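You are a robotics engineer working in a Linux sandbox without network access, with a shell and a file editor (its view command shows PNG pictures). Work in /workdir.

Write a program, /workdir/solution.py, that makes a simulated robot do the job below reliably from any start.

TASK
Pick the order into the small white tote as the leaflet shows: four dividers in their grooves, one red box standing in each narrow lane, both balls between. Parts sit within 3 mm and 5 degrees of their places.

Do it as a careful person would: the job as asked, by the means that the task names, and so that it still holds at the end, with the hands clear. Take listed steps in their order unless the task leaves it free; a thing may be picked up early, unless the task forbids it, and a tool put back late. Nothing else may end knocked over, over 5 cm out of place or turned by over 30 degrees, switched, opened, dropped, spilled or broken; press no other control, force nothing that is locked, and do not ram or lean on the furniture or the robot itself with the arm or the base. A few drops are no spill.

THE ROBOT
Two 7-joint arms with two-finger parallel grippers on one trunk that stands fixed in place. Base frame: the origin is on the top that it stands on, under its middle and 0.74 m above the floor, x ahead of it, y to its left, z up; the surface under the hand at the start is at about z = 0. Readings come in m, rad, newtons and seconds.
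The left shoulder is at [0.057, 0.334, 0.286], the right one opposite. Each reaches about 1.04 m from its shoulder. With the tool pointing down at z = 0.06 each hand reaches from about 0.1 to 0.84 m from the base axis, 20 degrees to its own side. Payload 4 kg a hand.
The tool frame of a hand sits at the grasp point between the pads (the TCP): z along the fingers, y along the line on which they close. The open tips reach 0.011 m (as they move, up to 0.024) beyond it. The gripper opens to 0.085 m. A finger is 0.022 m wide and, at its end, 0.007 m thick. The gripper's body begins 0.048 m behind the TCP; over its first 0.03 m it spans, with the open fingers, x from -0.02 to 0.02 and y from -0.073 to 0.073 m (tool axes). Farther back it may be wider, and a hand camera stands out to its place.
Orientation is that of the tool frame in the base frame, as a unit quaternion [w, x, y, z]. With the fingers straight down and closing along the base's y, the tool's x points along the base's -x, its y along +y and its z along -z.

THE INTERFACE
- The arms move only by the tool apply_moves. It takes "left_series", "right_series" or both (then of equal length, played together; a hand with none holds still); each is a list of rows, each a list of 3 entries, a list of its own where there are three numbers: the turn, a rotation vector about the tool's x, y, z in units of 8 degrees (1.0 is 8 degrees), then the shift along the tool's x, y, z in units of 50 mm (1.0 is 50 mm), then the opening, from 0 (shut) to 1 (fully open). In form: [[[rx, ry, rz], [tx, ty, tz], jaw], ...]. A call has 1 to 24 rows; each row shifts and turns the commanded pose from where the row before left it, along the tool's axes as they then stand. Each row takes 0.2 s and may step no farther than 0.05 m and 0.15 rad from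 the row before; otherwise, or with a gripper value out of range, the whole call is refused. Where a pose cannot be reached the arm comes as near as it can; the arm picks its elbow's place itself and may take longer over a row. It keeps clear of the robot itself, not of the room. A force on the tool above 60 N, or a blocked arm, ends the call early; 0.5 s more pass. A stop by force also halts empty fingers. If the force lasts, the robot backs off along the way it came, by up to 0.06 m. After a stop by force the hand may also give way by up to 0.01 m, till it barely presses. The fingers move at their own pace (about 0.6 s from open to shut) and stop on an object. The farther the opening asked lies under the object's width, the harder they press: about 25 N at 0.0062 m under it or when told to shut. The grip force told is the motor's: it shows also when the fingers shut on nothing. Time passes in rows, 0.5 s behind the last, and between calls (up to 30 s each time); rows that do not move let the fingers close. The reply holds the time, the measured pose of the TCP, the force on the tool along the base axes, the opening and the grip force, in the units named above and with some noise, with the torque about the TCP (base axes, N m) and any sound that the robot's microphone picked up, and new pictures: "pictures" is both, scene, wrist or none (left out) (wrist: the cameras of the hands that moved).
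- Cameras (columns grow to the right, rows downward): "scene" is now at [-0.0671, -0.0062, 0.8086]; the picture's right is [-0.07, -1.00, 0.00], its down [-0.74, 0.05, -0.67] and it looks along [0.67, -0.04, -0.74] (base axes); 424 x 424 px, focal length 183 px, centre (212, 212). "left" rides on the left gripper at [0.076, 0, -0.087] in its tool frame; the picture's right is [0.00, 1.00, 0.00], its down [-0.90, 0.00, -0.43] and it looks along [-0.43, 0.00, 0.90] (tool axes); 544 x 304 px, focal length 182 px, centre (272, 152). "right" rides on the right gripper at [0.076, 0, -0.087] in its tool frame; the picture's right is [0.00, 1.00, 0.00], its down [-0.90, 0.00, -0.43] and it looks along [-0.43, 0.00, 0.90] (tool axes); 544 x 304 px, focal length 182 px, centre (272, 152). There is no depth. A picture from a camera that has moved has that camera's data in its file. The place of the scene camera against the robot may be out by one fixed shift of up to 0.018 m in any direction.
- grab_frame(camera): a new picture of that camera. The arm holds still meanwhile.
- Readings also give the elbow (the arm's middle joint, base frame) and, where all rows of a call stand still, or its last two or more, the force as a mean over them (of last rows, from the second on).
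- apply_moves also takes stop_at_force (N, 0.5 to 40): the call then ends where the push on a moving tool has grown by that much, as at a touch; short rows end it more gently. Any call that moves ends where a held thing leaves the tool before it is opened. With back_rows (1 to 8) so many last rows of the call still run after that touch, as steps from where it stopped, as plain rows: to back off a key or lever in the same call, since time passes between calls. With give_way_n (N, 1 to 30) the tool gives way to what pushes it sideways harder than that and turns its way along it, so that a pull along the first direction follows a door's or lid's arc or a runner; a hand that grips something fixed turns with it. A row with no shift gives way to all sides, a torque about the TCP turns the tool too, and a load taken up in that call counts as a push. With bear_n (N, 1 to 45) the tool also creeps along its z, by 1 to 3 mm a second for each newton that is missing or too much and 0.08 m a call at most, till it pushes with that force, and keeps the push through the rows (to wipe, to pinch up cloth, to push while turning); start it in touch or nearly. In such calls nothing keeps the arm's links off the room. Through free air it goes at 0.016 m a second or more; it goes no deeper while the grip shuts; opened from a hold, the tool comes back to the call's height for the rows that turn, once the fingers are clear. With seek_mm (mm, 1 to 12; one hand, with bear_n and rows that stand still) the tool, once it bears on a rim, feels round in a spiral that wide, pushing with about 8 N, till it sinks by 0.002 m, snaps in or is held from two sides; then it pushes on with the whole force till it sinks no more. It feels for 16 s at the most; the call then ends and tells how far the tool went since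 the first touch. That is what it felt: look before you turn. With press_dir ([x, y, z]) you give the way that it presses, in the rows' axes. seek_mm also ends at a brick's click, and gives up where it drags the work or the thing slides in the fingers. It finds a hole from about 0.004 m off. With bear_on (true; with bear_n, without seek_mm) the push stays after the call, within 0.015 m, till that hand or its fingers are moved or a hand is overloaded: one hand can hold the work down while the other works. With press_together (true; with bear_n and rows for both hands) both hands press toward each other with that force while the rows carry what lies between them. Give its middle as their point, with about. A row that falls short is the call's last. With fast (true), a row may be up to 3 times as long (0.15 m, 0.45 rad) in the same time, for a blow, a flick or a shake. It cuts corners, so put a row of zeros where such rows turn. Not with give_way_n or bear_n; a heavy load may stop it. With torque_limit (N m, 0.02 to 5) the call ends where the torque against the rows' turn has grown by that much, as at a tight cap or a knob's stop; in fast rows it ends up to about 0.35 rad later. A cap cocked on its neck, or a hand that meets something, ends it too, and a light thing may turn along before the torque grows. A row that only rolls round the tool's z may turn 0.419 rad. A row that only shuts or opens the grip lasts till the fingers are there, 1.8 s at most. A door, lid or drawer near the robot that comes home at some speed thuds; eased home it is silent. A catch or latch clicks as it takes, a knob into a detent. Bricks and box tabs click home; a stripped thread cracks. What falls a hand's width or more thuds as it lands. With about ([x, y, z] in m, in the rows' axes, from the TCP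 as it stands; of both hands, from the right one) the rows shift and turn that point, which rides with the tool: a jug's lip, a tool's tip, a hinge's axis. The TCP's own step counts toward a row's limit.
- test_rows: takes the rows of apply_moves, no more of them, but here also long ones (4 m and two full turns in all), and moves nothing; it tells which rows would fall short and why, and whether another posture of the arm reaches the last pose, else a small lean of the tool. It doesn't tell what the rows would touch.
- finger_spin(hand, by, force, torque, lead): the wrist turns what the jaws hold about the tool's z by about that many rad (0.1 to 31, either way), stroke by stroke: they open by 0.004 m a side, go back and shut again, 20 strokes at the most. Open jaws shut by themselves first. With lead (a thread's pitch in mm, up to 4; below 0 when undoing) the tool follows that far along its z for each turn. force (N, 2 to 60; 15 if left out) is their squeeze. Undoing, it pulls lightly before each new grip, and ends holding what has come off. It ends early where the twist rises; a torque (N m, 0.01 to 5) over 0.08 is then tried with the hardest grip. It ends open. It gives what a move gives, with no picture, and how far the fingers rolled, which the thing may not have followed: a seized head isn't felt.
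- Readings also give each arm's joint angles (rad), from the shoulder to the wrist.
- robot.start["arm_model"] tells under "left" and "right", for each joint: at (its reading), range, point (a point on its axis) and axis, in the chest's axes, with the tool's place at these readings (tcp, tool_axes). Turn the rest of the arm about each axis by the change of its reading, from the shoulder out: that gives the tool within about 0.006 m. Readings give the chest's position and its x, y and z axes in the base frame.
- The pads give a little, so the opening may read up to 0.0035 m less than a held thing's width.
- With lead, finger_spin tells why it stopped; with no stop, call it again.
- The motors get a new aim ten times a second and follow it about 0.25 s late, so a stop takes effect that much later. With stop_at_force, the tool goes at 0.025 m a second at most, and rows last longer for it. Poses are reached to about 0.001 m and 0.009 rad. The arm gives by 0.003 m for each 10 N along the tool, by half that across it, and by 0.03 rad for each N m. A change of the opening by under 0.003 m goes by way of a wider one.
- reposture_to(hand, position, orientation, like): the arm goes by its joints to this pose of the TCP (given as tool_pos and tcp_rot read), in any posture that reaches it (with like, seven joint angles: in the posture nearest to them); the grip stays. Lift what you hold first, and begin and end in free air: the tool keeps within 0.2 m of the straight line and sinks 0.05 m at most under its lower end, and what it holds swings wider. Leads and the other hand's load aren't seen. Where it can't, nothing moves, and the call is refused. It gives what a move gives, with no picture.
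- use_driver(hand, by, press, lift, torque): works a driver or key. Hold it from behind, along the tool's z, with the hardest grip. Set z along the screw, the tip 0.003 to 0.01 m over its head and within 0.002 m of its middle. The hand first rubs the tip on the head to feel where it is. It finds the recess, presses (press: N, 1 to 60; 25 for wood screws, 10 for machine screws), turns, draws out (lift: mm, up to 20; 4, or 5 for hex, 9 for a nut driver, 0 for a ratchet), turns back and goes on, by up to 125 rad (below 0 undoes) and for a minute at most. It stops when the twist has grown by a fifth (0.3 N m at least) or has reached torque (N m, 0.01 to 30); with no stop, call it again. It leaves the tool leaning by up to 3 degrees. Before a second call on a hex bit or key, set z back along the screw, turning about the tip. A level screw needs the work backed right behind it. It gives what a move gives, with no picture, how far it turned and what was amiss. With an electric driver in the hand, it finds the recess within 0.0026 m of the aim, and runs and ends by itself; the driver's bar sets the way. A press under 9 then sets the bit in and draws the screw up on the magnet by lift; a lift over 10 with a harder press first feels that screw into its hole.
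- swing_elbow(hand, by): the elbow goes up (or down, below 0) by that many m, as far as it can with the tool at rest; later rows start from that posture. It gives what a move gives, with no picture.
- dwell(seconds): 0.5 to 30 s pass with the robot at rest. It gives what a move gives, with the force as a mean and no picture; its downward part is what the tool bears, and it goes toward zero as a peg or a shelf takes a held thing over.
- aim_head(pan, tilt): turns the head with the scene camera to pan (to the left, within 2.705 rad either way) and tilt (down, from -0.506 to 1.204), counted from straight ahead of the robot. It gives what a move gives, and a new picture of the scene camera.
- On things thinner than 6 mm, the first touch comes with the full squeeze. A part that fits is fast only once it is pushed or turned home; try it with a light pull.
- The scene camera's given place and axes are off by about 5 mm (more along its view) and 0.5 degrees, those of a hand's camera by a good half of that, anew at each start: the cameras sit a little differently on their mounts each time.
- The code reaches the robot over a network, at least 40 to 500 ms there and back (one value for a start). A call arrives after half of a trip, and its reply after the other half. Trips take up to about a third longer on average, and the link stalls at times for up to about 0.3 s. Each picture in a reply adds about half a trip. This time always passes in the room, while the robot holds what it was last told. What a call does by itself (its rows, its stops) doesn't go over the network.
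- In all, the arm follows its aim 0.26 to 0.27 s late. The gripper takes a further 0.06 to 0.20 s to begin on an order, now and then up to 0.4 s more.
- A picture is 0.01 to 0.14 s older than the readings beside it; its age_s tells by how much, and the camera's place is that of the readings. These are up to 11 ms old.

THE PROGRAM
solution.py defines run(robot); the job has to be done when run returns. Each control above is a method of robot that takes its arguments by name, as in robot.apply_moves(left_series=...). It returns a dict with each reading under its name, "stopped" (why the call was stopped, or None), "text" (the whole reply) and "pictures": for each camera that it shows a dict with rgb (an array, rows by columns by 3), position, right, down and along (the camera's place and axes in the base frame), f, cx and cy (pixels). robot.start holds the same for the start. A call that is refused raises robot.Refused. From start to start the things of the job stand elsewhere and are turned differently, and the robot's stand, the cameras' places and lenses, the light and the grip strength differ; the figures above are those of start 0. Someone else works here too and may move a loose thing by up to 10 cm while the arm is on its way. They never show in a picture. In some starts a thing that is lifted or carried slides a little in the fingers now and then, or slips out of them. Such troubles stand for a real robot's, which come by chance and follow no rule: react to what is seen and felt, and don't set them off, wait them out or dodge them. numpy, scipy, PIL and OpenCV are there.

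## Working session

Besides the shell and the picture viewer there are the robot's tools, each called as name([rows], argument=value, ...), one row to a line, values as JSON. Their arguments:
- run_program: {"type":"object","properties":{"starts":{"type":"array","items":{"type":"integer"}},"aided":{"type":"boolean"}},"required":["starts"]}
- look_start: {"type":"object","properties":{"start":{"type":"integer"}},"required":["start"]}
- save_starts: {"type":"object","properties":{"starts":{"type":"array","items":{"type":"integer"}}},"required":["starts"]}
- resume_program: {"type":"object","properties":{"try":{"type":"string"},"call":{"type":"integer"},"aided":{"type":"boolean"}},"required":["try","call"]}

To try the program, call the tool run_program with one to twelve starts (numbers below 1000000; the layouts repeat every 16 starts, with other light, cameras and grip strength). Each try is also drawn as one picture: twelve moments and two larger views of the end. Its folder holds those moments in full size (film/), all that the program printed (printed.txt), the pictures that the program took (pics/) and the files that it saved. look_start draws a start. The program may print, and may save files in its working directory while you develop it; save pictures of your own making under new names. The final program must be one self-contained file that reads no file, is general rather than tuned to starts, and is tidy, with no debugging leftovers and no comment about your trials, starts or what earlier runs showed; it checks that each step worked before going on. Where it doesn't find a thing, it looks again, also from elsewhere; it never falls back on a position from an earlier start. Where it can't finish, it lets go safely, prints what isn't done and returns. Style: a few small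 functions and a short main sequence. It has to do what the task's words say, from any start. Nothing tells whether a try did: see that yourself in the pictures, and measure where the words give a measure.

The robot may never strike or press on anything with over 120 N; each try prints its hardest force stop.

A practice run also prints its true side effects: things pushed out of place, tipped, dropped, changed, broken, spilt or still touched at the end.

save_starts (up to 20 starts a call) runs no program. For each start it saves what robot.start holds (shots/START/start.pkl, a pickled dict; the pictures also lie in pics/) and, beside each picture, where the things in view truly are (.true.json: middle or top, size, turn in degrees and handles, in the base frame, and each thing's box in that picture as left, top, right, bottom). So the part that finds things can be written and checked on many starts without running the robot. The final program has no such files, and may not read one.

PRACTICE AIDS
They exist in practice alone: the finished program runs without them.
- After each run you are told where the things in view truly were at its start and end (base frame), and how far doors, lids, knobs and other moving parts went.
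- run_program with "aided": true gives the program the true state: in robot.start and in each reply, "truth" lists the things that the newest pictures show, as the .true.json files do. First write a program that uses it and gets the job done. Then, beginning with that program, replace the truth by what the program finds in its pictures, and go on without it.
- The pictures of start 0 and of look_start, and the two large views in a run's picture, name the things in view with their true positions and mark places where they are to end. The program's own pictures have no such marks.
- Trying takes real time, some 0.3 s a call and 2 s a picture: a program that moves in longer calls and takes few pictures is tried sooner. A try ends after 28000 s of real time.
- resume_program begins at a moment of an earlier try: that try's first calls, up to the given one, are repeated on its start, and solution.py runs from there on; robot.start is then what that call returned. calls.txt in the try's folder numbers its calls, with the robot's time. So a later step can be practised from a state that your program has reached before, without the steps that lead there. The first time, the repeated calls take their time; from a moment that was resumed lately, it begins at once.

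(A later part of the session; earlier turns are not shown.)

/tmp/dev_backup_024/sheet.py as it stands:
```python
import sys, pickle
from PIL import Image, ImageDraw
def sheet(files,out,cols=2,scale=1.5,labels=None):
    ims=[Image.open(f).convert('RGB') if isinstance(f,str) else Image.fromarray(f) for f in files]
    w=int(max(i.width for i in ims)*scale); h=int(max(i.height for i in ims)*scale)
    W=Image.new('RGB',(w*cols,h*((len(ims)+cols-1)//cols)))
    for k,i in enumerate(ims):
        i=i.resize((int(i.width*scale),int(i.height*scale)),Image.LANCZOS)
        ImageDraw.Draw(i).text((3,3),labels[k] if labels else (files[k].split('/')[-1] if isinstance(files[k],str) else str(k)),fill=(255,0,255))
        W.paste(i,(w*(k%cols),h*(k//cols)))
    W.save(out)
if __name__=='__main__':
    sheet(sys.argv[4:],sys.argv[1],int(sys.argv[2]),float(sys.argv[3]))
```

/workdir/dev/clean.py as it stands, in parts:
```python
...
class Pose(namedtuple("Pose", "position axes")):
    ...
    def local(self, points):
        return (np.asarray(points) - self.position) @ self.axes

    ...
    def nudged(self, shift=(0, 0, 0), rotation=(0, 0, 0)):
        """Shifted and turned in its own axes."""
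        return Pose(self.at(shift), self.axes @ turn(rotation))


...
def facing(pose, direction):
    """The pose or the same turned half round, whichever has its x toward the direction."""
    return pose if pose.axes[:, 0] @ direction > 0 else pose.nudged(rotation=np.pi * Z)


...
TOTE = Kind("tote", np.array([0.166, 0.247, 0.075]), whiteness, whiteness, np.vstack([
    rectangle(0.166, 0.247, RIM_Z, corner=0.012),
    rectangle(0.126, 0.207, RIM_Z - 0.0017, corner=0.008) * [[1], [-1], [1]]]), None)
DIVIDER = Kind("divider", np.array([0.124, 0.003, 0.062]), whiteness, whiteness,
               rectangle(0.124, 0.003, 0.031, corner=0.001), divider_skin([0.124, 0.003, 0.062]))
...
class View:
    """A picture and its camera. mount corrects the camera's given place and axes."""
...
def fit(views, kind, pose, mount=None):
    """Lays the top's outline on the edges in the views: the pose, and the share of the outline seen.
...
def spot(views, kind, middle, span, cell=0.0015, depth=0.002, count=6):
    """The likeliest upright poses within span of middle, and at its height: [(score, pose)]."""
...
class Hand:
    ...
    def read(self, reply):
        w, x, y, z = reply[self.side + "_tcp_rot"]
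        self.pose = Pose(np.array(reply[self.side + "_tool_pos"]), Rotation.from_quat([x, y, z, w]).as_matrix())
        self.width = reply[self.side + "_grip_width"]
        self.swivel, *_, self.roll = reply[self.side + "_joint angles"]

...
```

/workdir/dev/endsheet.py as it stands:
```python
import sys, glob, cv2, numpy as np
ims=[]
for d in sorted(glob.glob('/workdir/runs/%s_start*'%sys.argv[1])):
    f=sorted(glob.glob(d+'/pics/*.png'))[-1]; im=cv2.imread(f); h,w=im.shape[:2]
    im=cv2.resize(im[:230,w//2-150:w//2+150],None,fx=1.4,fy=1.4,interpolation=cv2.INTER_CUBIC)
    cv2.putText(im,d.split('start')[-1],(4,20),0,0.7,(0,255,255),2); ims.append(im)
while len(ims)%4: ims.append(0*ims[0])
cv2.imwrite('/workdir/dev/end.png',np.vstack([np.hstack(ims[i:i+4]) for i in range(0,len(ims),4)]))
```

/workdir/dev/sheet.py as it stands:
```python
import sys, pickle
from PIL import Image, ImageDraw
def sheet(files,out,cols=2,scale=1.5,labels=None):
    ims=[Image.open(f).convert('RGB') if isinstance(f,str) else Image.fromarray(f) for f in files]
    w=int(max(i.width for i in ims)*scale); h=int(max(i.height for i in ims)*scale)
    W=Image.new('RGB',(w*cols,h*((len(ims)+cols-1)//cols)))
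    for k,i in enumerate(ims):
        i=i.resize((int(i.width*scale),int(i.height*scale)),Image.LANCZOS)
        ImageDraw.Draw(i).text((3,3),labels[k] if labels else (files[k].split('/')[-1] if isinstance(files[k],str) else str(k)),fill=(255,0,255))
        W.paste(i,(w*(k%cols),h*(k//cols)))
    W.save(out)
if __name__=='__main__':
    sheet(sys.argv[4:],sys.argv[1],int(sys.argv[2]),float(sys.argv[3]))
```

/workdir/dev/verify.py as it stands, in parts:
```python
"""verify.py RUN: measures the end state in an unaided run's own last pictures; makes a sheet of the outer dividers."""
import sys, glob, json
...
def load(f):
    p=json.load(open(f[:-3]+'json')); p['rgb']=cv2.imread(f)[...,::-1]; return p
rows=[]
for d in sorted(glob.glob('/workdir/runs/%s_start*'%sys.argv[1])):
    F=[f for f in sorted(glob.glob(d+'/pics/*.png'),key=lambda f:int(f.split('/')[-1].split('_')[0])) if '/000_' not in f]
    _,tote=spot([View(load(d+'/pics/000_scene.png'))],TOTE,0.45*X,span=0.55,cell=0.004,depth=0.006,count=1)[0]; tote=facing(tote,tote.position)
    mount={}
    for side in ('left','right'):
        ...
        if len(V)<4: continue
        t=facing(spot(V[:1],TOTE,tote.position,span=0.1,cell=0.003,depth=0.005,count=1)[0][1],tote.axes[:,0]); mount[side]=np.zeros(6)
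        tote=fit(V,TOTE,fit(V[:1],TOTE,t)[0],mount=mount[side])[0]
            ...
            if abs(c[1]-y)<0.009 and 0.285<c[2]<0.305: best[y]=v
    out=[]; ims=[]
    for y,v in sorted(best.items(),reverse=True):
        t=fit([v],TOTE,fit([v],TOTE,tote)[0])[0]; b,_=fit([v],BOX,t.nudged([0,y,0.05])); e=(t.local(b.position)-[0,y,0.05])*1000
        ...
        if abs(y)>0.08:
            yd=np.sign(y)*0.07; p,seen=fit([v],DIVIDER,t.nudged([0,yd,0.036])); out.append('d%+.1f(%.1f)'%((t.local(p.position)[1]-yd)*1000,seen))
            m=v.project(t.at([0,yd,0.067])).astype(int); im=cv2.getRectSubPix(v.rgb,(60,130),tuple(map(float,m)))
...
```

View /workdir/dev/end.png

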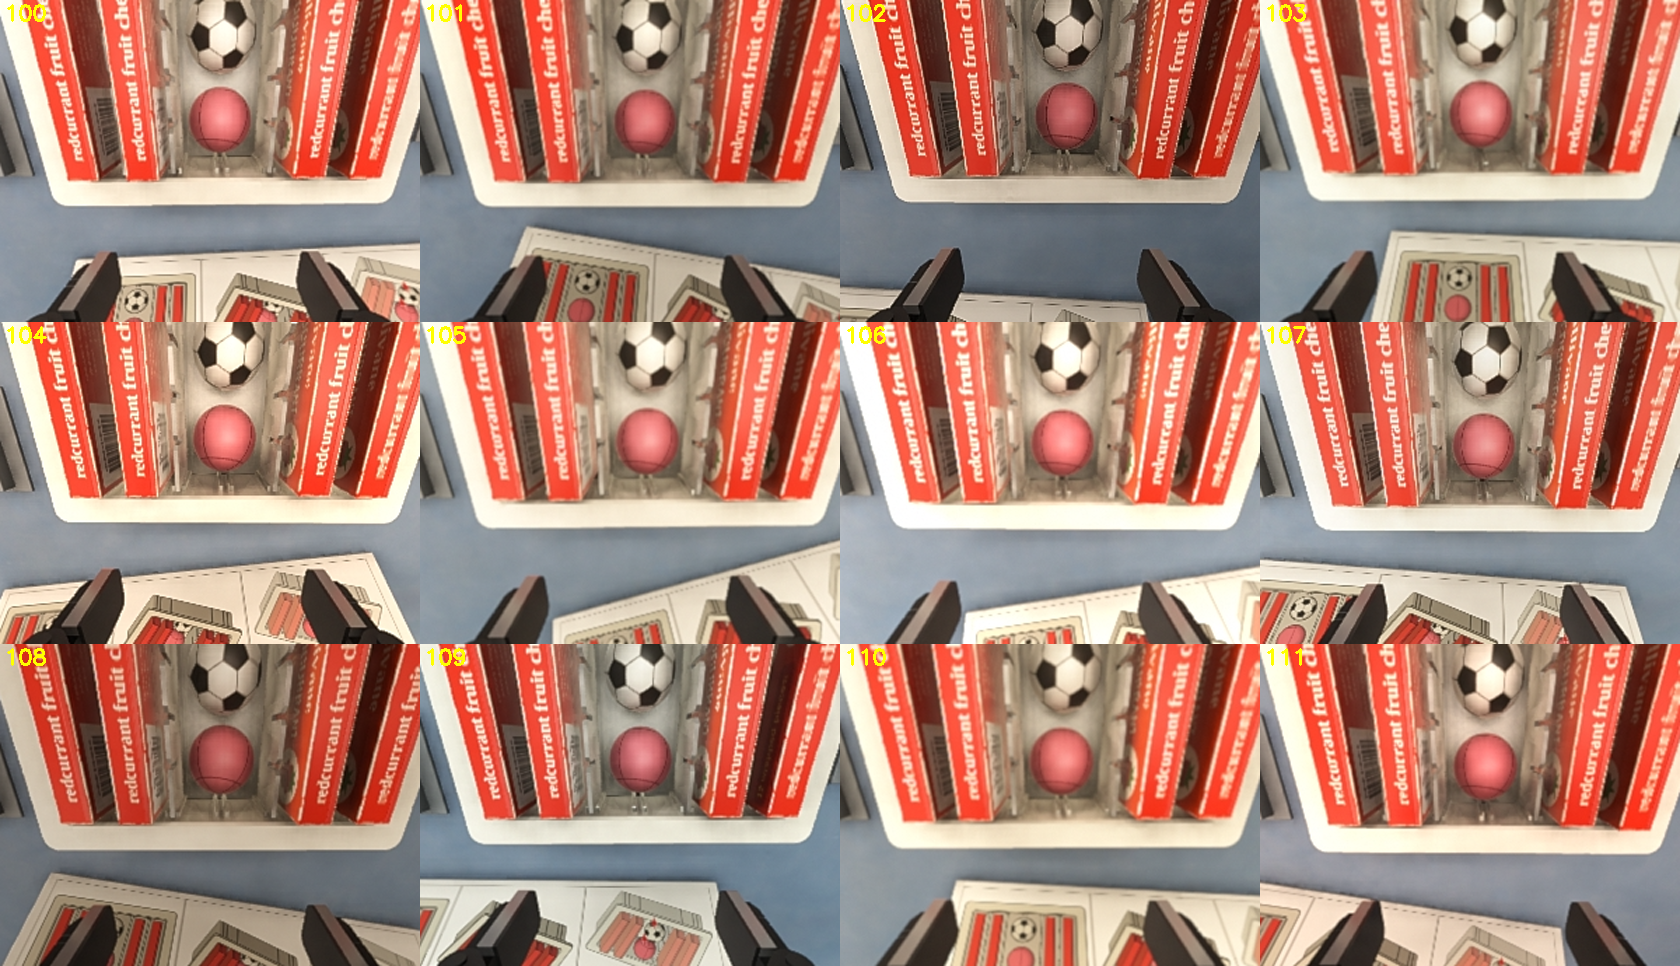

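```bash
cd /workdir/dev; python - <<'EOF'
s=open('verify.py').read()
s=s.replace("    _,tote=spot([View(load(d+'/pics/000_scene.png'))],TOTE,0.45*X,span=0.55,cell=0.004,depth=0.006,count=1)[0]; tote=facing(tote,tote.position)\n",
"    F=[f for f in F if 'scene' not in f]; v=View(load(F[0])); _,tote=spot([v],TOTE,v.camera.position*[1,1,0],span=0.27,cell=0.003,depth=0.005,count=1)[0]; tote=facing(tote,tote.position)\n")
s=s.replace("    out=[]; ims=[]\n","""    out=[]; ims=[]; dv={}
    for f in F:
        v=View(load(f),mount[f.split('_')[-1][:-4]]); c=tote.local(v.camera.position)
        for y in (0.07,0.035,-0.035,-0.07):
            if abs(c[1]-y)<0.006 and 0.26<c[2]<0.275 and abs(abs(c[0])-0.057)<0.012: dv[y]=v
    for y,v in sorted(dv.items(),reverse=True):
        t=fit([v],TOTE,fit([v],TOTE,tote)[0])[0]; p,seen=fit([v],DIVIDER,t.nudged([0,y,0.036])); out.append('d%+.1f'%((t.local(p.position)[1]-y)*1000)+'?'*bool(seen<.45))
""")
s=s.replace("; p,seen=fit([v],DIVIDER,t.nudged([0,yd,0.036])); out.append('d%+.1f(%.1f)'%((t.local(p.position)[1]-yd)*1000,seen))","")
s=s.replace("end.png","end2.png")
open('verify.py','w').write(s)
EOF
python verify.py 030
```

```text
100 d+0.5 d+0.3 d+0.7 d-0.1 b0.8 b1.8 b0.7 b0.5
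101 d-0.6 d-0.9 d+0.1 d-0.7 b1.6 b0.8 b1.0 b0.9
102 d-0.5 d+0.7 d-0.2 d-0.6 b0.8 b1.3 b1.1 b1.6
103 b2.7
104 d-0.7 d+0.3 d+0.0 d+0.6 b1.4 b0.6 b1.3 b0.3
105 d+0.8 d-0.3 d+0.4 d+0.4 b1.3 b1.6 b0.4 b1.3
106 d+0.1 d+0.3 d+0.1 d+0.4 b0.9 b1.6 b0.9 b0.8
107 d+0.1 d+0.2 d+0.2 d-0.2 b0.4 b1.0 b0.4 b1.5
108 d-0.8 d-1.0 d-0.6 d-0.6 b1.9 b1.0 b0.8 b0.6
109 d-0.2 d+0.6 d-0.4 d-0.0 b1.2 b0.8 b0.5 b0.1
110Traceback (most recent call last):
  File "/workdir/dev/verify.py", line 36, in <module>
    print(d.split('start')[-1],*out); im=np.hstack(ims+[0*ims[0]]*(2-len(ims))); cv2.putText(im,d.split('start')[-1],(4,20),0,0.7,(255,255,0),2); rows.append(im)
                                                          ~~~^^^
IndexError: list index out of range
```

```bash
cd /workdir; for s in 103 110; do ls runs/030_start$s/pics/*.png | xargs -n1 basename | head -12 | tr '\n' ' '; echo; done; python dev/sheet.py dev/s.png 6 0.55 $(ls runs/030_start103/pics/*.png | sed -n '3,8p') $(ls runs/030_start110/pics/*.png | sed -n '3,8p')
```

```text
000_left.png 000_right.png 000_scene.png 012_left.png 015_left.png 019_left.png 023_left.png 029_left.png 032_left.png 036_left.png 051_left.png 066_left.png 
000_left.png 000_right.png 000_scene.png 011_left.png 015_left.png 019_left.png 023_left.png 029_left.png 032_left.png 036_left.png 049_left.png 066_left.png xargs: basename: terminated by signal 13
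xargs: basename: terminated by signal 13
```

View /workdir/dev/s.png

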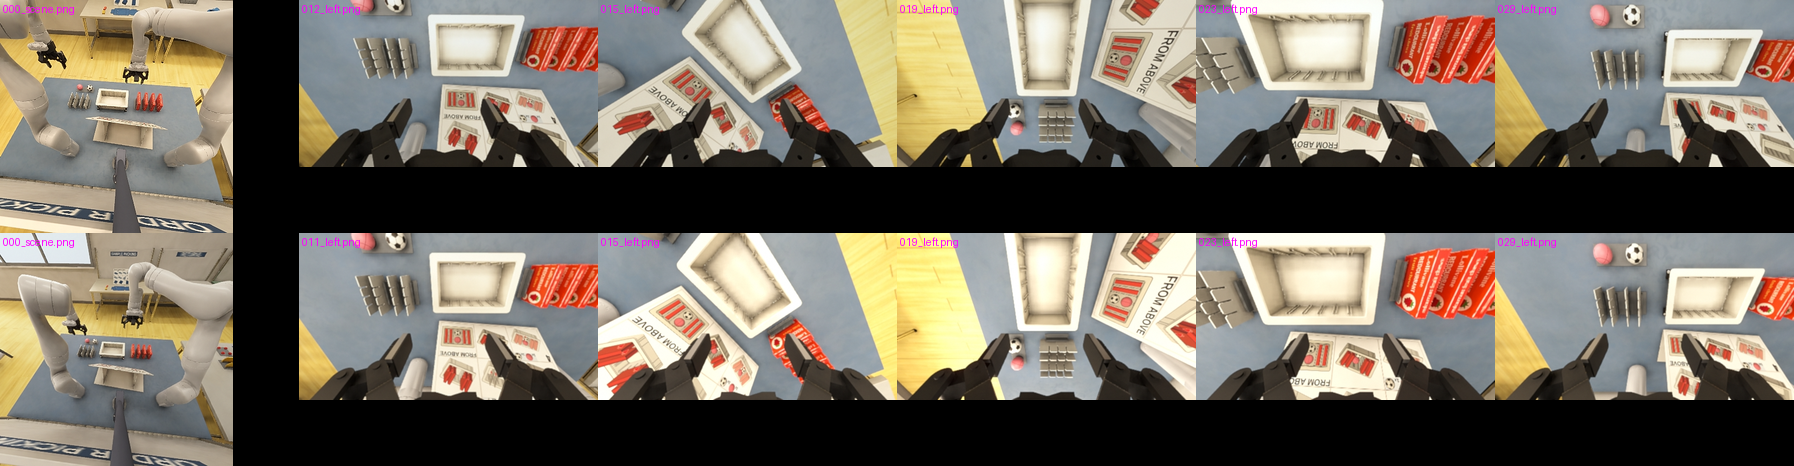

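```bash
cd /workdir; python dev/sheet.py dev/s.png 6 0.55 $(ls runs/030_start103/pics/*right.png | sed -n '2,7p') $(ls runs/030_start110/pics/*right.png | sed -n '2,7p'); cd dev; sed -i 's/^    best={}/    best={}; "-v" in sys.argv and print(tote.position*1000, heading_of(tote.axes)\/DEG, {k:m*1000 for k,m in mount.items()})/' verify.py; sed -i "s#runs/%s_start\*'%sys.argv\[1\]#runs/%s*'%sys.argv[1]#" verify.py; python verify.py 030_start103 -v;  python verify.py 030_start110 -v 2>&1 | head -1
```

```text
[474.7  85.5   0. ] -0.18171451083126472 {'left': array([ 1.9,  1.1, -1.2, -4.7,  2.2, -2.9]), 'right': array([-1.5, -0.1, 13. ,  4.5, -2.7, -3.5])}
103 b2.7
[475.6  89.3   0. ] -1.0688914237153957 {'left': array([-0.2, -0.2,  5.4, -2.3, -1. ,  0.9]), 'right': array([-1.3, -0.9, -0.9,  2.5,  2.2,  1.4])}
```

View /workdir/dev/s.png

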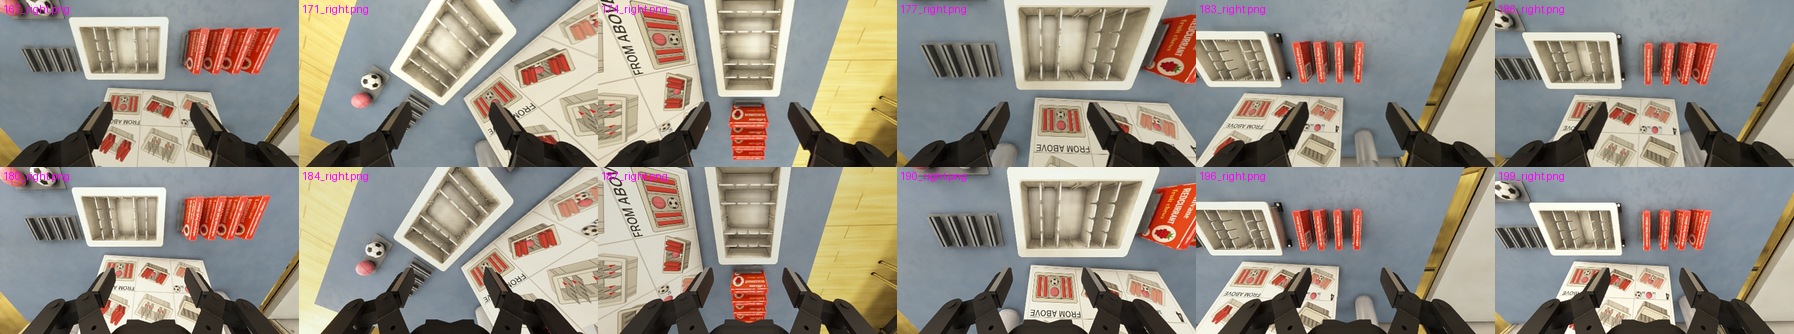

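```bash
cd /workdir/dev; cat > t_cal.py <<'EOF'
import sys, glob, json
exec(open('/workdir/dev/p1_vision.py').read())
np.set_printoptions(suppress=True, precision=1, linewidth=200)
def load(f):
    p=json.load(open(f[:-3]+'json')); p['rgb']=cv2.imread(f)[...,::-1]; return p
for s in (103,110):
    F=[f for f in sorted(glob.glob('/workdir/runs/030_start%d/pics/*right.png'%s))][1:5]
    for span in (0.1,0.27,0.271,0.272):
        V=[View(load(f)) for f in F]
        r=spot(V[:1],TOTE,np.array([0.476,0.101,0]),span=span,cell=0.003,depth=0.005,count=1)[0]; t=facing(r[1],X)
        t1,s1=fit(V[:1],TOTE,t); m=np.zeros(6); t2,s2=fit(V,TOTE,t1,mount=m)
        print(s,span,'%.2f'%r[0],t.position[:2]*1000,'| %.2f'%s1,t1.position[:2]*1000,'| %.2f'%s2,t2.position[:2]*1000,m*1000)
EOF
python t_cal.py; echo; grep -h -A1 "spot tote" ../runs/02[5-9]_start*/log.txt | grep "fit tote" | sed 's/.*seen \([0-9.]*\) moved \[\(.*\)\] err.*/\1 \2/' | awk '{m=sqrt($2*$2+$3*$3); print $1, m}' | sort -k2 -n | tail -8;  echo; grep -h "fit tote" ../runs/02[5-9]_start*/log.txt | grep '\] *$' | sed 's/.*seen \([0-9.]*\).*/\1/' | sort -n | awk '{a[NR]=$1} END{print NR, a[1], a[2], a[3], a[5], a[int(NR/2)]}'
```

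```text
103 0.1 0.63 [478.  88.] | 0.47 [480.5  97. ] | 0.84 [474.6 101.5] [-1.8 -0.2 13.   2.7 -2.7 -2.5]
103 0.27 1.00 [479. 101.] | 0.48 [480.5  97. ] | 0.84 [474.6 101.5] [-1.8 -0.2 13.   2.7 -2.7 -2.5]
103 0.271 0.99 [478. 100.] | 0.48 [480.5  97. ] | 0.84 [474.6 101.5] [-1.8 -0.2 13.   2.7 -2.7 -2.5]
103 0.272 1.00 [477. 102.] | 0.51 [474.5 106.1] | 0.84 [474.6 101.5] [-1.8 -0.2 13.   2.7 -2.7 -2.5]
110 0.1 0.65 [472.  85.] | 0.59 [473.6  87.6] | 0.57 [475.6  89.3] [-1.3 -0.8 -0.9  2.6  2.2  1.4]
110 0.27 1.00 [470.  95.] | 0.94 [473.8  99.1] | 0.84 [475.8  99.4] [-1.3 -0.9 -0.7  2.6  2.4  1.5]
110 0.271 1.00 [472.  97.] | 0.94 [473.8  99.1] | 0.84 [475.8  99.4] [-1.3 -0.9 -0.7  2.6  2.4  1.5]
110 0.272 1.00 [471.  96.] | 0.94 [473.8  99.1] | 0.84 [475.8  99.4] [-1.3 -0.9 -0.7  2.6  2.4  1.5]

0.48 5.9203
0.55 5.99083
0.78 6.01415
0.69 6.05392
0.92 6.05392
0.65 6.10574
0.91 6.10737
0.87 6.7424

80 0.55 0.72 0.74 0.76 0.81
```

```bash
cd /workdir/dev; sed -i 's/span=0.1,cell/span=0.27,cell/' verify.py; python verify.py 030_start
```

```text
100 d+0.5 d+0.3 d+0.7 d-0.1 b0.8 b1.8 b0.7 b0.5
101 d-0.6 d-0.9 d+0.1 d-0.7 b1.6 b0.8 b1.0 b0.9
102 d-0.5 d+0.7 d-0.2 d-0.6 b0.8 b1.3 b1.1 b1.6
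103 d-0.3 d-0.2 d-0.5 d+0.4 b1.2 b1.9 b1.2 b1.2
104 d-0.8 d+0.2 d+0.0 d+0.6 b1.4 b0.6 b1.3 b0.3
105 d+0.8 d-0.3 d+0.4 d+0.4 b1.3 b1.6 b0.4 b1.3
106 d+0.1 d+0.3 d+0.2 d+0.5 b0.9 b1.5 b1.0 b0.9
107 d-0.9 d-0.4 d+0.2 d-0.2 b0.6 b0.5 b0.4 b1.5
108 d-0.6 d-0.7 d-0.6 d-0.6 b1.6 b0.7 b0.8 b0.6
109 d-0.2 d+0.6 d-0.4 d-0.0 b1.2 b0.8 b0.5 b0.1
110 d-0.5 d-0.8 d-0.3 d+0.0 b0.5 b1.5 b0.9 b1.8
111 d+0.3 d+0.9 d+0.5 b1.6 b1.8 b1.0 b1.0
```

View /workdir/dev/end2.png

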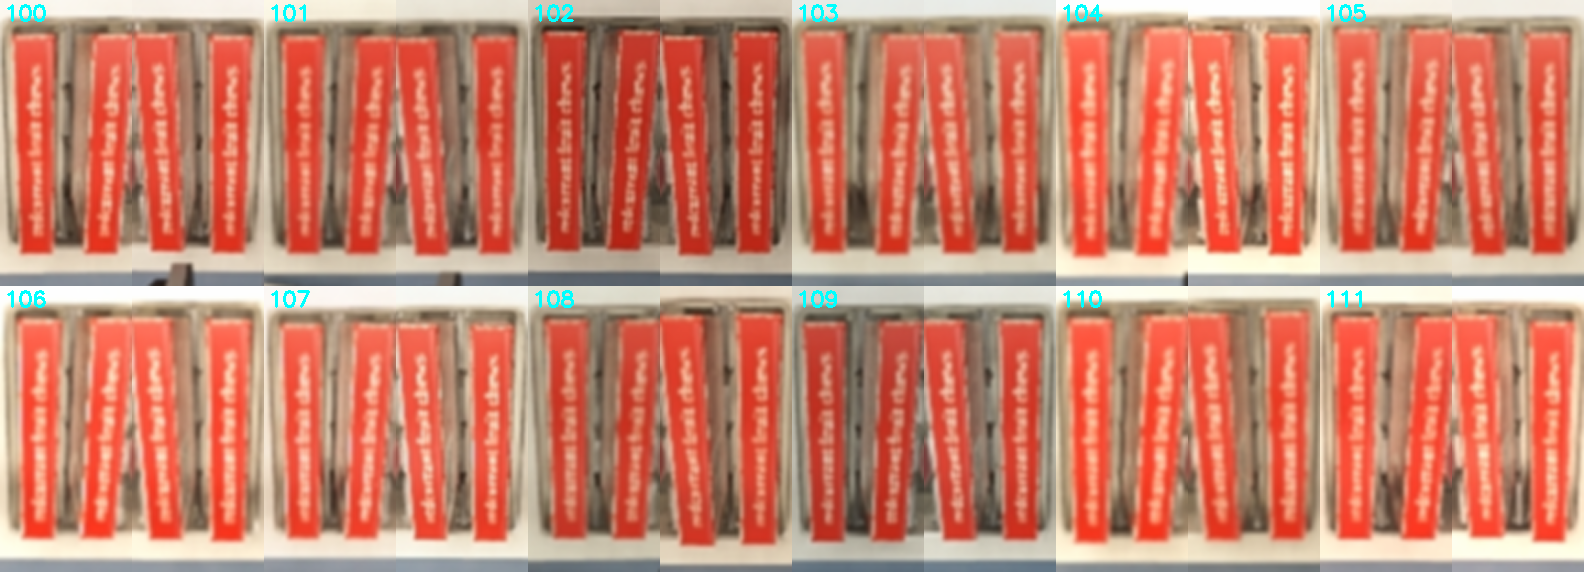

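```bash
cd /workdir
cmp solution.py solution_v2c.py
```

```text
(no output)
```

run_program(starts=[112,113,114,115,116,117,118,119,120,121,122,123])

```text
start 112: the program ran to its end; ended at 659 s after 406 calls; force stops 0; side effects: none; picture: runs/031_start112/film.png
truly, at the start (base frame, m): short divider middle [0.44, 0.209, 0.036], turned 90.0 degrees; short divider middle [0.44, 0.251, 0.036], turned 90.0 degrees; short divider middle [0.44, 0.299, 0.036], turned 90.0 degrees; short divider middle [0.44, 0.341, 0.036], turned 90.0 degrees; small red box middle [0.475, -0.372, 0.05], turned -180.0 degrees; small red box middle [0.475, -0.317, 0.05], turned -180.0 degrees; small red box middle [0.475, -0.262, 0.05], turned -180.0 degrees; small red box middle [0.475, -0.207, 0.05], turned -180.0 degrees; toy football middle [0.595, 0.22, 0.029], turned 100.0 degrees; toy ball middle [0.595, 0.31, 0.029], turned 100.0 degrees; small order tote middle [0.475, 0.0, 0.038], turned 90.0 degrees; leaflet middle [0.212, -0.005, 0.133], turned 77.0 degrees
truly, at the end (base frame, m): short divider middle [0.476, 0.068, 0.036], turned 90.0 degrees; short divider middle [0.476, -0.071, 0.036], turned 90.0 degrees; short divider middle [0.475, 0.033, 0.036], turned 90.0 degrees; short divider middle [0.476, -0.037, 0.036], turned 90.0 degrees; small red box middle [0.476, -0.089, 0.05], turned -180.0 degrees; small red box middle [0.475, -0.055, 0.05], turned 180.0 degrees; small red box middle [0.475, 0.051, 0.05], turned -180.0 degrees; small red box middle [0.475, 0.086, 0.05], turned -180.0 degrees; toy football middle [0.505, -0.002, 0.03], turned 100.0 degrees; toy ball middle [0.446, -0.002, 0.03], turned 100.0 degrees

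start 113: the program ran to its end; ended at 680 s after 411 calls; force stops 0; side effects: none; picture: runs/031_start113/film.png
truly, at the start (base frame, m): short divider middle [0.44, 0.309, 0.036], turned 90.0 degrees; short divider middle [0.44, 0.351, 0.036], turned 90.0 degrees; short divider middle [0.44, 0.399, 0.036], turned 90.0 degrees; short divider middle [0.44, 0.441, 0.036], turned 90.0 degrees; small red box middle [0.475, -0.273, 0.05], turned 180.0 degrees; small red box middle [0.475, -0.218, 0.05], turned 180.0 degrees; small red box middle [0.475, -0.163, 0.05], turned 180.0 degrees; small red box middle [0.475, -0.108, 0.05], turned 180.0 degrees; toy football middle [0.595, 0.32, 0.029], turned 100.0 degrees; toy ball middle [0.595, 0.41, 0.029], turned 100.0 degrees; small order tote middle [0.475, 0.1, 0.038], turned 90.0 degrees; leaflet middle [0.197, -0.021, 0.133], turned 100.0 degrees
truly, at the end (base frame, m): short divider middle [0.476, 0.172, 0.036], turned 90.0 degrees; short divider middle [0.477, 0.136, 0.036], turned 90.0 degrees; short divider middle [0.477, 0.066, 0.036], turned 90.0 degrees; small red box middle [0.476, 0.015, 0.05], turned -179.0 degrees; small red box middle [0.476, 0.048, 0.05], turned -180.0 degrees; small red box middle [0.477, 0.153, 0.05], turned 180.0 degrees; small red box middle [0.476, 0.189, 0.05], turned -180.0 degrees; toy football middle [0.506, 0.102, 0.03], turned 100.0 degrees; toy ball middle [0.448, 0.102, 0.03], turned 100.0 degrees

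start 114: the program ran to its end; ended at 698 s after 395 calls; force stops 0; side effects: none; picture: runs/031_start114/film.png
truly, at the start (base frame, m): short divider middle [0.39, 0.259, 0.036], turned 90.0 degrees; short divider middle [0.39, 0.301, 0.036], turned 90.0 degrees; short divider middle [0.39, 0.349, 0.036], turned 90.0 degrees; short divider middle [0.39, 0.391, 0.036], turned 90.0 degrees; small red box middle [0.425, -0.323, 0.05], turned 180.0 degrees; small red box middle [0.425, -0.268, 0.05], turned 180.0 degrees; small red box middle [0.425, -0.213, 0.05], turned 180.0 degrees; small red box middle [0.425, -0.158, 0.05], turned 180.0 degrees; toy football middle [0.545, 0.27, 0.029], turned 100.0 degrees; toy ball middle [0.545, 0.36, 0.029], turned 100.0 degrees; leaflet middle [0.2, -0.04, 0.133], turned 86.0 degrees; small order tote middle [0.425, 0.05, 0.038], turned 90.0 degrees
truly, at the end (base frame, m): short divider middle [0.426, 0.083, 0.036], turned 90.0 degrees; short divider middle [0.424, 0.013, 0.036], turned 90.0 degrees; small red box middle [0.424, -0.039, 0.05], turned 180.0 degrees; small red box middle [0.425, -0.005, 0.05], turned 180.0 degrees; small red box middle [0.426, 0.101, 0.05], turned 179.0 degrees; small red box middle [0.426, 0.136, 0.05], turned 180.0 degrees; toy football middle [0.455, 0.048, 0.03], turned 100.0 degrees; toy ball middle [0.396, 0.049, 0.03], turned 100.0 degrees

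start 115: the program ran to its end; ended at 629 s after 366 calls; force stops 0; side effects: none; picture: runs/031_start115/film.png
truly, at the start (base frame, m): short divider middle [0.39, 0.259, 0.036], turned 90.0 degrees; short divider middle [0.39, 0.301, 0.036], turned 90.0 degrees; short divider middle [0.39, 0.349, 0.036], turned 90.0 degrees; short divider middle [0.39, 0.391, 0.036], turned 90.0 degrees; small red box middle [0.425, -0.322, 0.05], turned -180.0 degrees; small red box middle [0.425, -0.267, 0.05], turned -180.0 degrees; small red box middle [0.425, -0.212, 0.05], turned -180.0 degrees; small red box middle [0.425, -0.157, 0.05], turned -180.0 degrees; toy football middle [0.545, 0.27, 0.029], turned 100.0 degrees; toy ball middle [0.545, 0.36, 0.029], turned 100.0 degrees; small order tote middle [0.425, 0.05, 0.038], turned 90.0 degrees; leaflet middle [0.195, -0.017, 0.133], turned 81.0 degrees
truly, at the end (base frame, m): short divider middle [0.426, 0.087, 0.036], turned 90.0 degrees; short divider middle [0.426, 0.017, 0.036], turned 90.0 degrees; small red box middle [0.425, -0.037, 0.05], turned 180.0 degrees; small red box middle [0.426, -0.001, 0.05], turned 180.0 degrees; small red box middle [0.426, 0.104, 0.05], turned 179.0 degrees; small red box middle [0.426, 0.139, 0.05], turned -180.0 degrees; toy football middle [0.455, 0.051, 0.03], turned 100.0 degrees; toy ball middle [0.397, 0.052, 0.03], turned 100.0 degrees

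start 116: the program ran to its end; ended at 827 s after 443 calls; force stops 0; side effects: none; picture: runs/031_start116/film.png
truly, at the start (base frame, m): short divider middle [0.44, 0.209, 0.036], turned 90.0 degrees; short divider middle [0.44, 0.251, 0.036], turned 90.0 degrees; short divider middle [0.44, 0.299, 0.036], turned 90.0 degrees; short divider middle [0.44, 0.341, 0.036], turned 90.0 degrees; small red box middle [0.475, -0.372, 0.05], turned -180.0 degrees; small red box middle [0.475, -0.317, 0.05], turned -180.0 degrees; small red box middle [0.475, -0.262, 0.05], turned -180.0 degrees; small red box middle [0.475, -0.207, 0.05], turned -180.0 degrees; toy football middle [0.595, 0.22, 0.029], turned 100.0 degrees; toy ball middle [0.595, 0.31, 0.029], turned 100.0 degrees; small order tote middle [0.475, 0.0, 0.038], turned 90.0 degrees; leaflet middle [0.21, -0.05, 0.133], turned 93.0 degrees
truly, at the end (base frame, m): short divider middle [0.478, 0.073, 0.036], turned 90.0 degrees; short divider middle [0.477, -0.068, 0.036], turned 90.0 degrees; short divider middle [0.478, 0.037, 0.036], turned 90.0 degrees; short divider middle [0.476, -0.033, 0.036], turned 90.0 degrees; small red box middle [0.476, -0.086, 0.05], turned -180.0 degrees; small red box middle [0.476, 0.056, 0.05], turned -180.0 degrees; small red box middle [0.476, -0.05, 0.05], turned -178.0 degrees; small red box middle [0.478, 0.092, 0.05], turned 180.0 degrees; toy football middle [0.506, 0.002, 0.03], turned 99.0 degrees; toy ball middle [0.448, 0.002, 0.03], turned 100.0 degrees

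start 117: the program ran to its end; ended at 593 s after 367 calls; force stops 0; side effects: none; picture: runs/031_start117/film.png
truly, at the start (base frame, m): short divider middle [0.44, 0.259, 0.036], turned 90.0 degrees; short divider middle [0.44, 0.301, 0.036], turned 90.0 degrees; short divider middle [0.44, 0.349, 0.036], turned 90.0 degrees; short divider middle [0.44, 0.391, 0.036], turned 90.0 degrees; small red box middle [0.475, -0.322, 0.05], turned -180.0 degrees; small red box middle [0.475, -0.267, 0.05], turned -180.0 degrees; small red box middle [0.475, -0.212, 0.05], turned -180.0 degrees; small red box middle [0.475, -0.157, 0.05], turned -180.0 degrees; toy football middle [0.595, 0.27, 0.029], turned 100.0 degrees; toy ball middle [0.595, 0.36, 0.029], turned 100.0 degrees; leaflet middle [0.204, -0.017, 0.133], turned 79.0 degrees; small order tote middle [0.475, 0.05, 0.038], turned 90.0 degrees
truly, at the end (base frame, m): short divider middle [0.475, 0.085, 0.036], turned 90.0 degrees; short divider middle [0.476, 0.015, 0.036], turned 90.0 degrees; small red box middle [0.474, -0.038, 0.05], turned -180.0 degrees; small red box middle [0.475, -0.002, 0.05], turned -180.0 degrees; small red box middle [0.476, 0.103, 0.05], turned 180.0 degrees; small red box middle [0.475, 0.138, 0.05], turned -180.0 degrees; toy football middle [0.505, 0.05, 0.03], turned 100.0 degrees; toy ball middle [0.446, 0.05, 0.03], turned 100.0 degrees

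start 118: the program ran to its end; ended at 822 s after 525 calls; force stops 0; side effects: none; picture: runs/031_start118/film.png
truly, at the start (base frame, m): short divider middle [0.53, 0.402, 0.036], turned 45.0 degrees; short divider middle [0.559, 0.432, 0.036], turned 45.0 degrees; short divider middle [0.594, 0.466, 0.036], turned 45.0 degrees; short divider middle [0.623, 0.495, 0.036], turned 45.0 degrees; small red box middle [0.143, -0.034, 0.05], turned 135.0 degrees; small red box middle [0.182, 0.005, 0.05], turned 135.0 degrees; small red box middle [0.221, 0.044, 0.05], turned 135.0 degrees; small red box middle [0.26, 0.083, 0.05], turned 135.0 degrees; toy football middle [0.647, 0.3, 0.029], turned 55.0 degrees; toy ball middle [0.711, 0.364, 0.029], turned 55.0 degrees; leaflet middle [0.246, 0.54, 0.133], turned 42.0 degrees; small order tote middle [0.407, 0.23, 0.038], turned 45.0 degrees
truly, at the end (base frame, m): short divider middle [0.385, 0.204, 0.036], turned 45.0 degrees; short divider middle [0.434, 0.255, 0.036], turned 45.0 degrees; small red box middle [0.347, 0.167, 0.05], turned 135.0 degrees; small red box middle [0.371, 0.191, 0.05], turned 135.0 degrees; small red box middle [0.446, 0.266, 0.05], turned 135.0 degrees; small red box middle [0.472, 0.292, 0.05], turned 135.0 degrees; toy football middle [0.431, 0.209, 0.03], turned 55.0 degrees; toy ball middle [0.389, 0.25, 0.03], turned 55.0 degrees; leaflet middle [0.246, 0.54, 0.133], turned 42.0 degrees; small order tote middle [0.409, 0.229, 0.038], turned 45.0 degrees

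start 119: the program ran to its end; ended at 743 s after 397 calls; force stops 0; side effects: none; picture: runs/031_start119/film.png
truly, at the start (base frame, m): short divider middle [0.44, 0.309, 0.036], turned 90.0 degrees; short divider middle [0.44, 0.351, 0.036], turned 90.0 degrees; short divider middle [0.44, 0.399, 0.036], turned 90.0 degrees; short divider middle [0.44, 0.441, 0.036], turned 90.0 degrees; small red box middle [0.475, -0.272, 0.05], turned -180.0 degrees; small red box middle [0.475, -0.217, 0.05], turned -180.0 degrees; small red box middle [0.475, -0.162, 0.05], turned -180.0 degrees; small red box middle [0.475, -0.107, 0.05], turned -180.0 degrees; toy football middle [0.595, 0.32, 0.029], turned 100.0 degrees; toy ball middle [0.595, 0.41, 0.029], turned 100.0 degrees; leaflet middle [0.22, -0.01, 0.133], turned 87.0 degrees; small order tote middle [0.475, 0.1, 0.038], turned 90.0 degrees
truly, at the end (base frame, m): short divider middle [0.477, 0.138, 0.036], turned 90.0 degrees; short divider middle [0.476, 0.068, 0.036], turned 90.0 degrees; small red box middle [0.476, 0.014, 0.05], turned -180.0 degrees; small red box middle [0.476, 0.049, 0.05], turned 180.0 degrees; small red box middle [0.476, 0.155, 0.05], turned -180.0 degrees; small red box middle [0.476, 0.189, 0.05], turned 180.0 degrees; toy football middle [0.506, 0.103, 0.03], turned 100.0 degrees; toy ball middle [0.447, 0.103, 0.03], turned 100.0 degrees

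start 120: the program ran to its end; ended at 1013 s after 606 calls; force stops 0; side effects: none; picture: runs/031_start120/film.png
truly, at the start (base frame, m): short divider middle [0.44, 0.209, 0.036], turned 90.0 degrees; short divider middle [0.44, 0.251, 0.036], turned 90.0 degrees; short divider middle [0.44, 0.299, 0.036], turned 90.0 degrees; short divider middle [0.44, 0.341, 0.036], turned 90.0 degrees; small red box middle [0.475, -0.373, 0.05], turned 180.0 degrees; small red box middle [0.475, -0.318, 0.05], turned 180.0 degrees; small red box middle [0.475, -0.263, 0.05], turned 180.0 degrees; small red box middle [0.475, -0.208, 0.05], turned 180.0 degrees; toy football middle [0.595, 0.22, 0.029], turned 100.0 degrees; toy ball middle [0.595, 0.31, 0.029], turned 100.0 degrees; small order tote middle [0.475, 0.0, 0.038], turned 90.0 degrees; leaflet middle [0.208, 0.033, 0.133], turned 97.0 degrees
truly, at the end (base frame, m): short divider middle [0.477, 0.072, 0.036], turned 90.0 degrees; short divider middle [0.651, 0.036, 0.002], turned 91.0 degrees; short divider middle [0.638, 0.105, 0.002], turned 92.0 degrees; short divider middle [0.649, -0.116, 0.002], turned 91.0 degrees; small red box middle [0.475, -0.373, 0.05], turned 180.0 degrees; small red box middle [0.475, -0.318, 0.05], turned 180.0 degrees; small red box middle [0.475, -0.263, 0.05], turned 180.0 degrees; small red box middle [0.475, -0.208, 0.05], turned 180.0 degrees; toy football middle [0.595, 0.22, 0.029], turned 100.0 degrees; toy ball middle [0.595, 0.31, 0.029], turned 100.0 degrees
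Stopped: the divider does not come to sit at its place. Not packed: divider, divider, divider, divider, red box, red box, red box, red box, football, pink ball

start 121: the program ran to its end; ended at 639 s after 377 calls; force stops 0; side effects: none; picture: runs/031_start121/film.png
truly, at the start (base frame, m): short divider middle [0.44, 0.309, 0.036], turned 90.0 degrees; short divider middle [0.44, 0.351, 0.036], turned 90.0 degrees; short divider middle [0.44, 0.399, 0.036], turned 90.0 degrees; short divider middle [0.44, 0.441, 0.036], turned 90.0 degrees; small red box middle [0.475, -0.272, 0.05], turned -180.0 degrees; small red box middle [0.475, -0.217, 0.05], turned -180.0 degrees; small red box middle [0.475, -0.162, 0.05], turned -180.0 degrees; small red box middle [0.475, -0.107, 0.05], turned -180.0 degrees; toy football middle [0.595, 0.32, 0.029], turned 100.0 degrees; toy ball middle [0.595, 0.41, 0.029], turned 100.0 degrees; leaflet middle [0.215, -0.02, 0.133], turned 108.0 degrees; small order tote middle [0.475, 0.1, 0.038], turned 90.0 degrees
truly, at the end (base frame, m): short divider middle [0.475, 0.133, 0.036], turned 90.0 degrees; short divider middle [0.474, 0.062, 0.036], turned 90.0 degrees; small red box middle [0.476, 0.01, 0.05], turned -179.0 degrees; small red box middle [0.474, 0.045, 0.05], turned -180.0 degrees; small red box middle [0.475, 0.151, 0.05], turned -180.0 degrees; small red box middle [0.474, 0.185, 0.05], turned 180.0 degrees; toy football middle [0.505, 0.098, 0.03], turned 100.0 degrees; toy ball middle [0.447, 0.097, 0.03], turned 100.0 degrees

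start 122: the program ran to its end; ended at 703 s after 415 calls; force stops 0; side effects: none; picture: runs/031_start122/film.png
truly, at the start (base frame, m): short divider middle [0.44, 0.309, 0.036], turned 90.0 degrees; short divider middle [0.44, 0.351, 0.036], turned 90.0 degrees; short divider middle [0.44, 0.399, 0.036], turned 90.0 degrees; short divider middle [0.44, 0.441, 0.036], turned 90.0 degrees; small red box middle [0.475, -0.273, 0.05], turned 180.0 degrees; small red box middle [0.475, -0.218, 0.05], turned 180.0 degrees; small red box middle [0.475, -0.163, 0.05], turned 180.0 degrees; small red box middle [0.475, -0.108, 0.05], turned 180.0 degrees; toy football middle [0.595, 0.32, 0.029], turned 100.0 degrees; toy ball middle [0.595, 0.41, 0.029], turned 100.0 degrees; leaflet middle [0.197, -0.012, 0.133], turned 102.0 degrees; small order tote middle [0.475, 0.1, 0.038], turned 90.0 degrees
truly, at the end (base frame, m): short divider middle [0.476, 0.134, 0.036], turned 90.0 degrees; short divider middle [0.477, 0.065, 0.036], turned 90.0 degrees; small red box middle [0.477, 0.012, 0.05], turned -179.0 degrees; small red box middle [0.476, 0.047, 0.05], turned -179.0 degrees; small red box middle [0.477, 0.152, 0.05], turned -179.0 degrees; small red box middle [0.477, 0.188, 0.05], turned -180.0 degrees; toy football middle [0.508, 0.099, 0.03], turned 100.0 degrees; toy ball middle [0.447, 0.1, 0.03], turned 100.0 degrees

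start 123: the program ran to its end; ended at 665 s after 397 calls; force stops 0; side effects: none; picture: runs/031_start123/film.png
truly, at the start (base frame, m): short divider middle [0.44, 0.209, 0.036], turned 90.0 degrees; short divider middle [0.44, 0.251, 0.036], turned 90.0 degrees; short divider middle [0.44, 0.299, 0.036], turned 90.0 degrees; short divider middle [0.44, 0.341, 0.036], turned 90.0 degrees; small red box middle [0.475, -0.372, 0.05], turned -180.0 degrees; small red box middle [0.475, -0.317, 0.05], turned -180.0 degrees; small red box middle [0.475, -0.262, 0.05], turned -180.0 degrees; small red box middle [0.475, -0.207, 0.05], turned -180.0 degrees; toy football middle [0.595, 0.22, 0.029], turned 100.0 degrees; toy ball middle [0.595, 0.31, 0.029], turned 100.0 degrees; leaflet middle [0.212, 0.048, 0.133], turned 85.0 degrees; small order tote middle [0.475, 0.0, 0.038], turned 90.0 degrees
truly, at the end (base frame, m): short divider middle [0.477, -0.069, 0.036], turned 90.0 degrees; short divider middle [0.476, 0.036, 0.036], turned 90.0 degrees; short divider middle [0.475, -0.034, 0.036], turned 90.0 degrees; small red box middle [0.475, -0.087, 0.05], turned 180.0 degrees; small red box middle [0.475, -0.049, 0.05], turned 180.0 degrees; small red box middle [0.475, 0.055, 0.05], turned 179.0 degrees; small red box middle [0.477, 0.088, 0.05], turned 180.0 degrees; toy football middle [0.505, 0.001, 0.03], turned 100.0 degrees; toy ball middle [0.447, 0.001, 0.03], turned 100.0 degrees
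```

```bash
cd /workdir; ls runs/031_start120/pics/*.png | wc -l; python dev/sheet.py dev/s.png 5 0.62 $(ls runs/031_start120/pics/*.png | sed -n '4,28p')
```

```text
107
```

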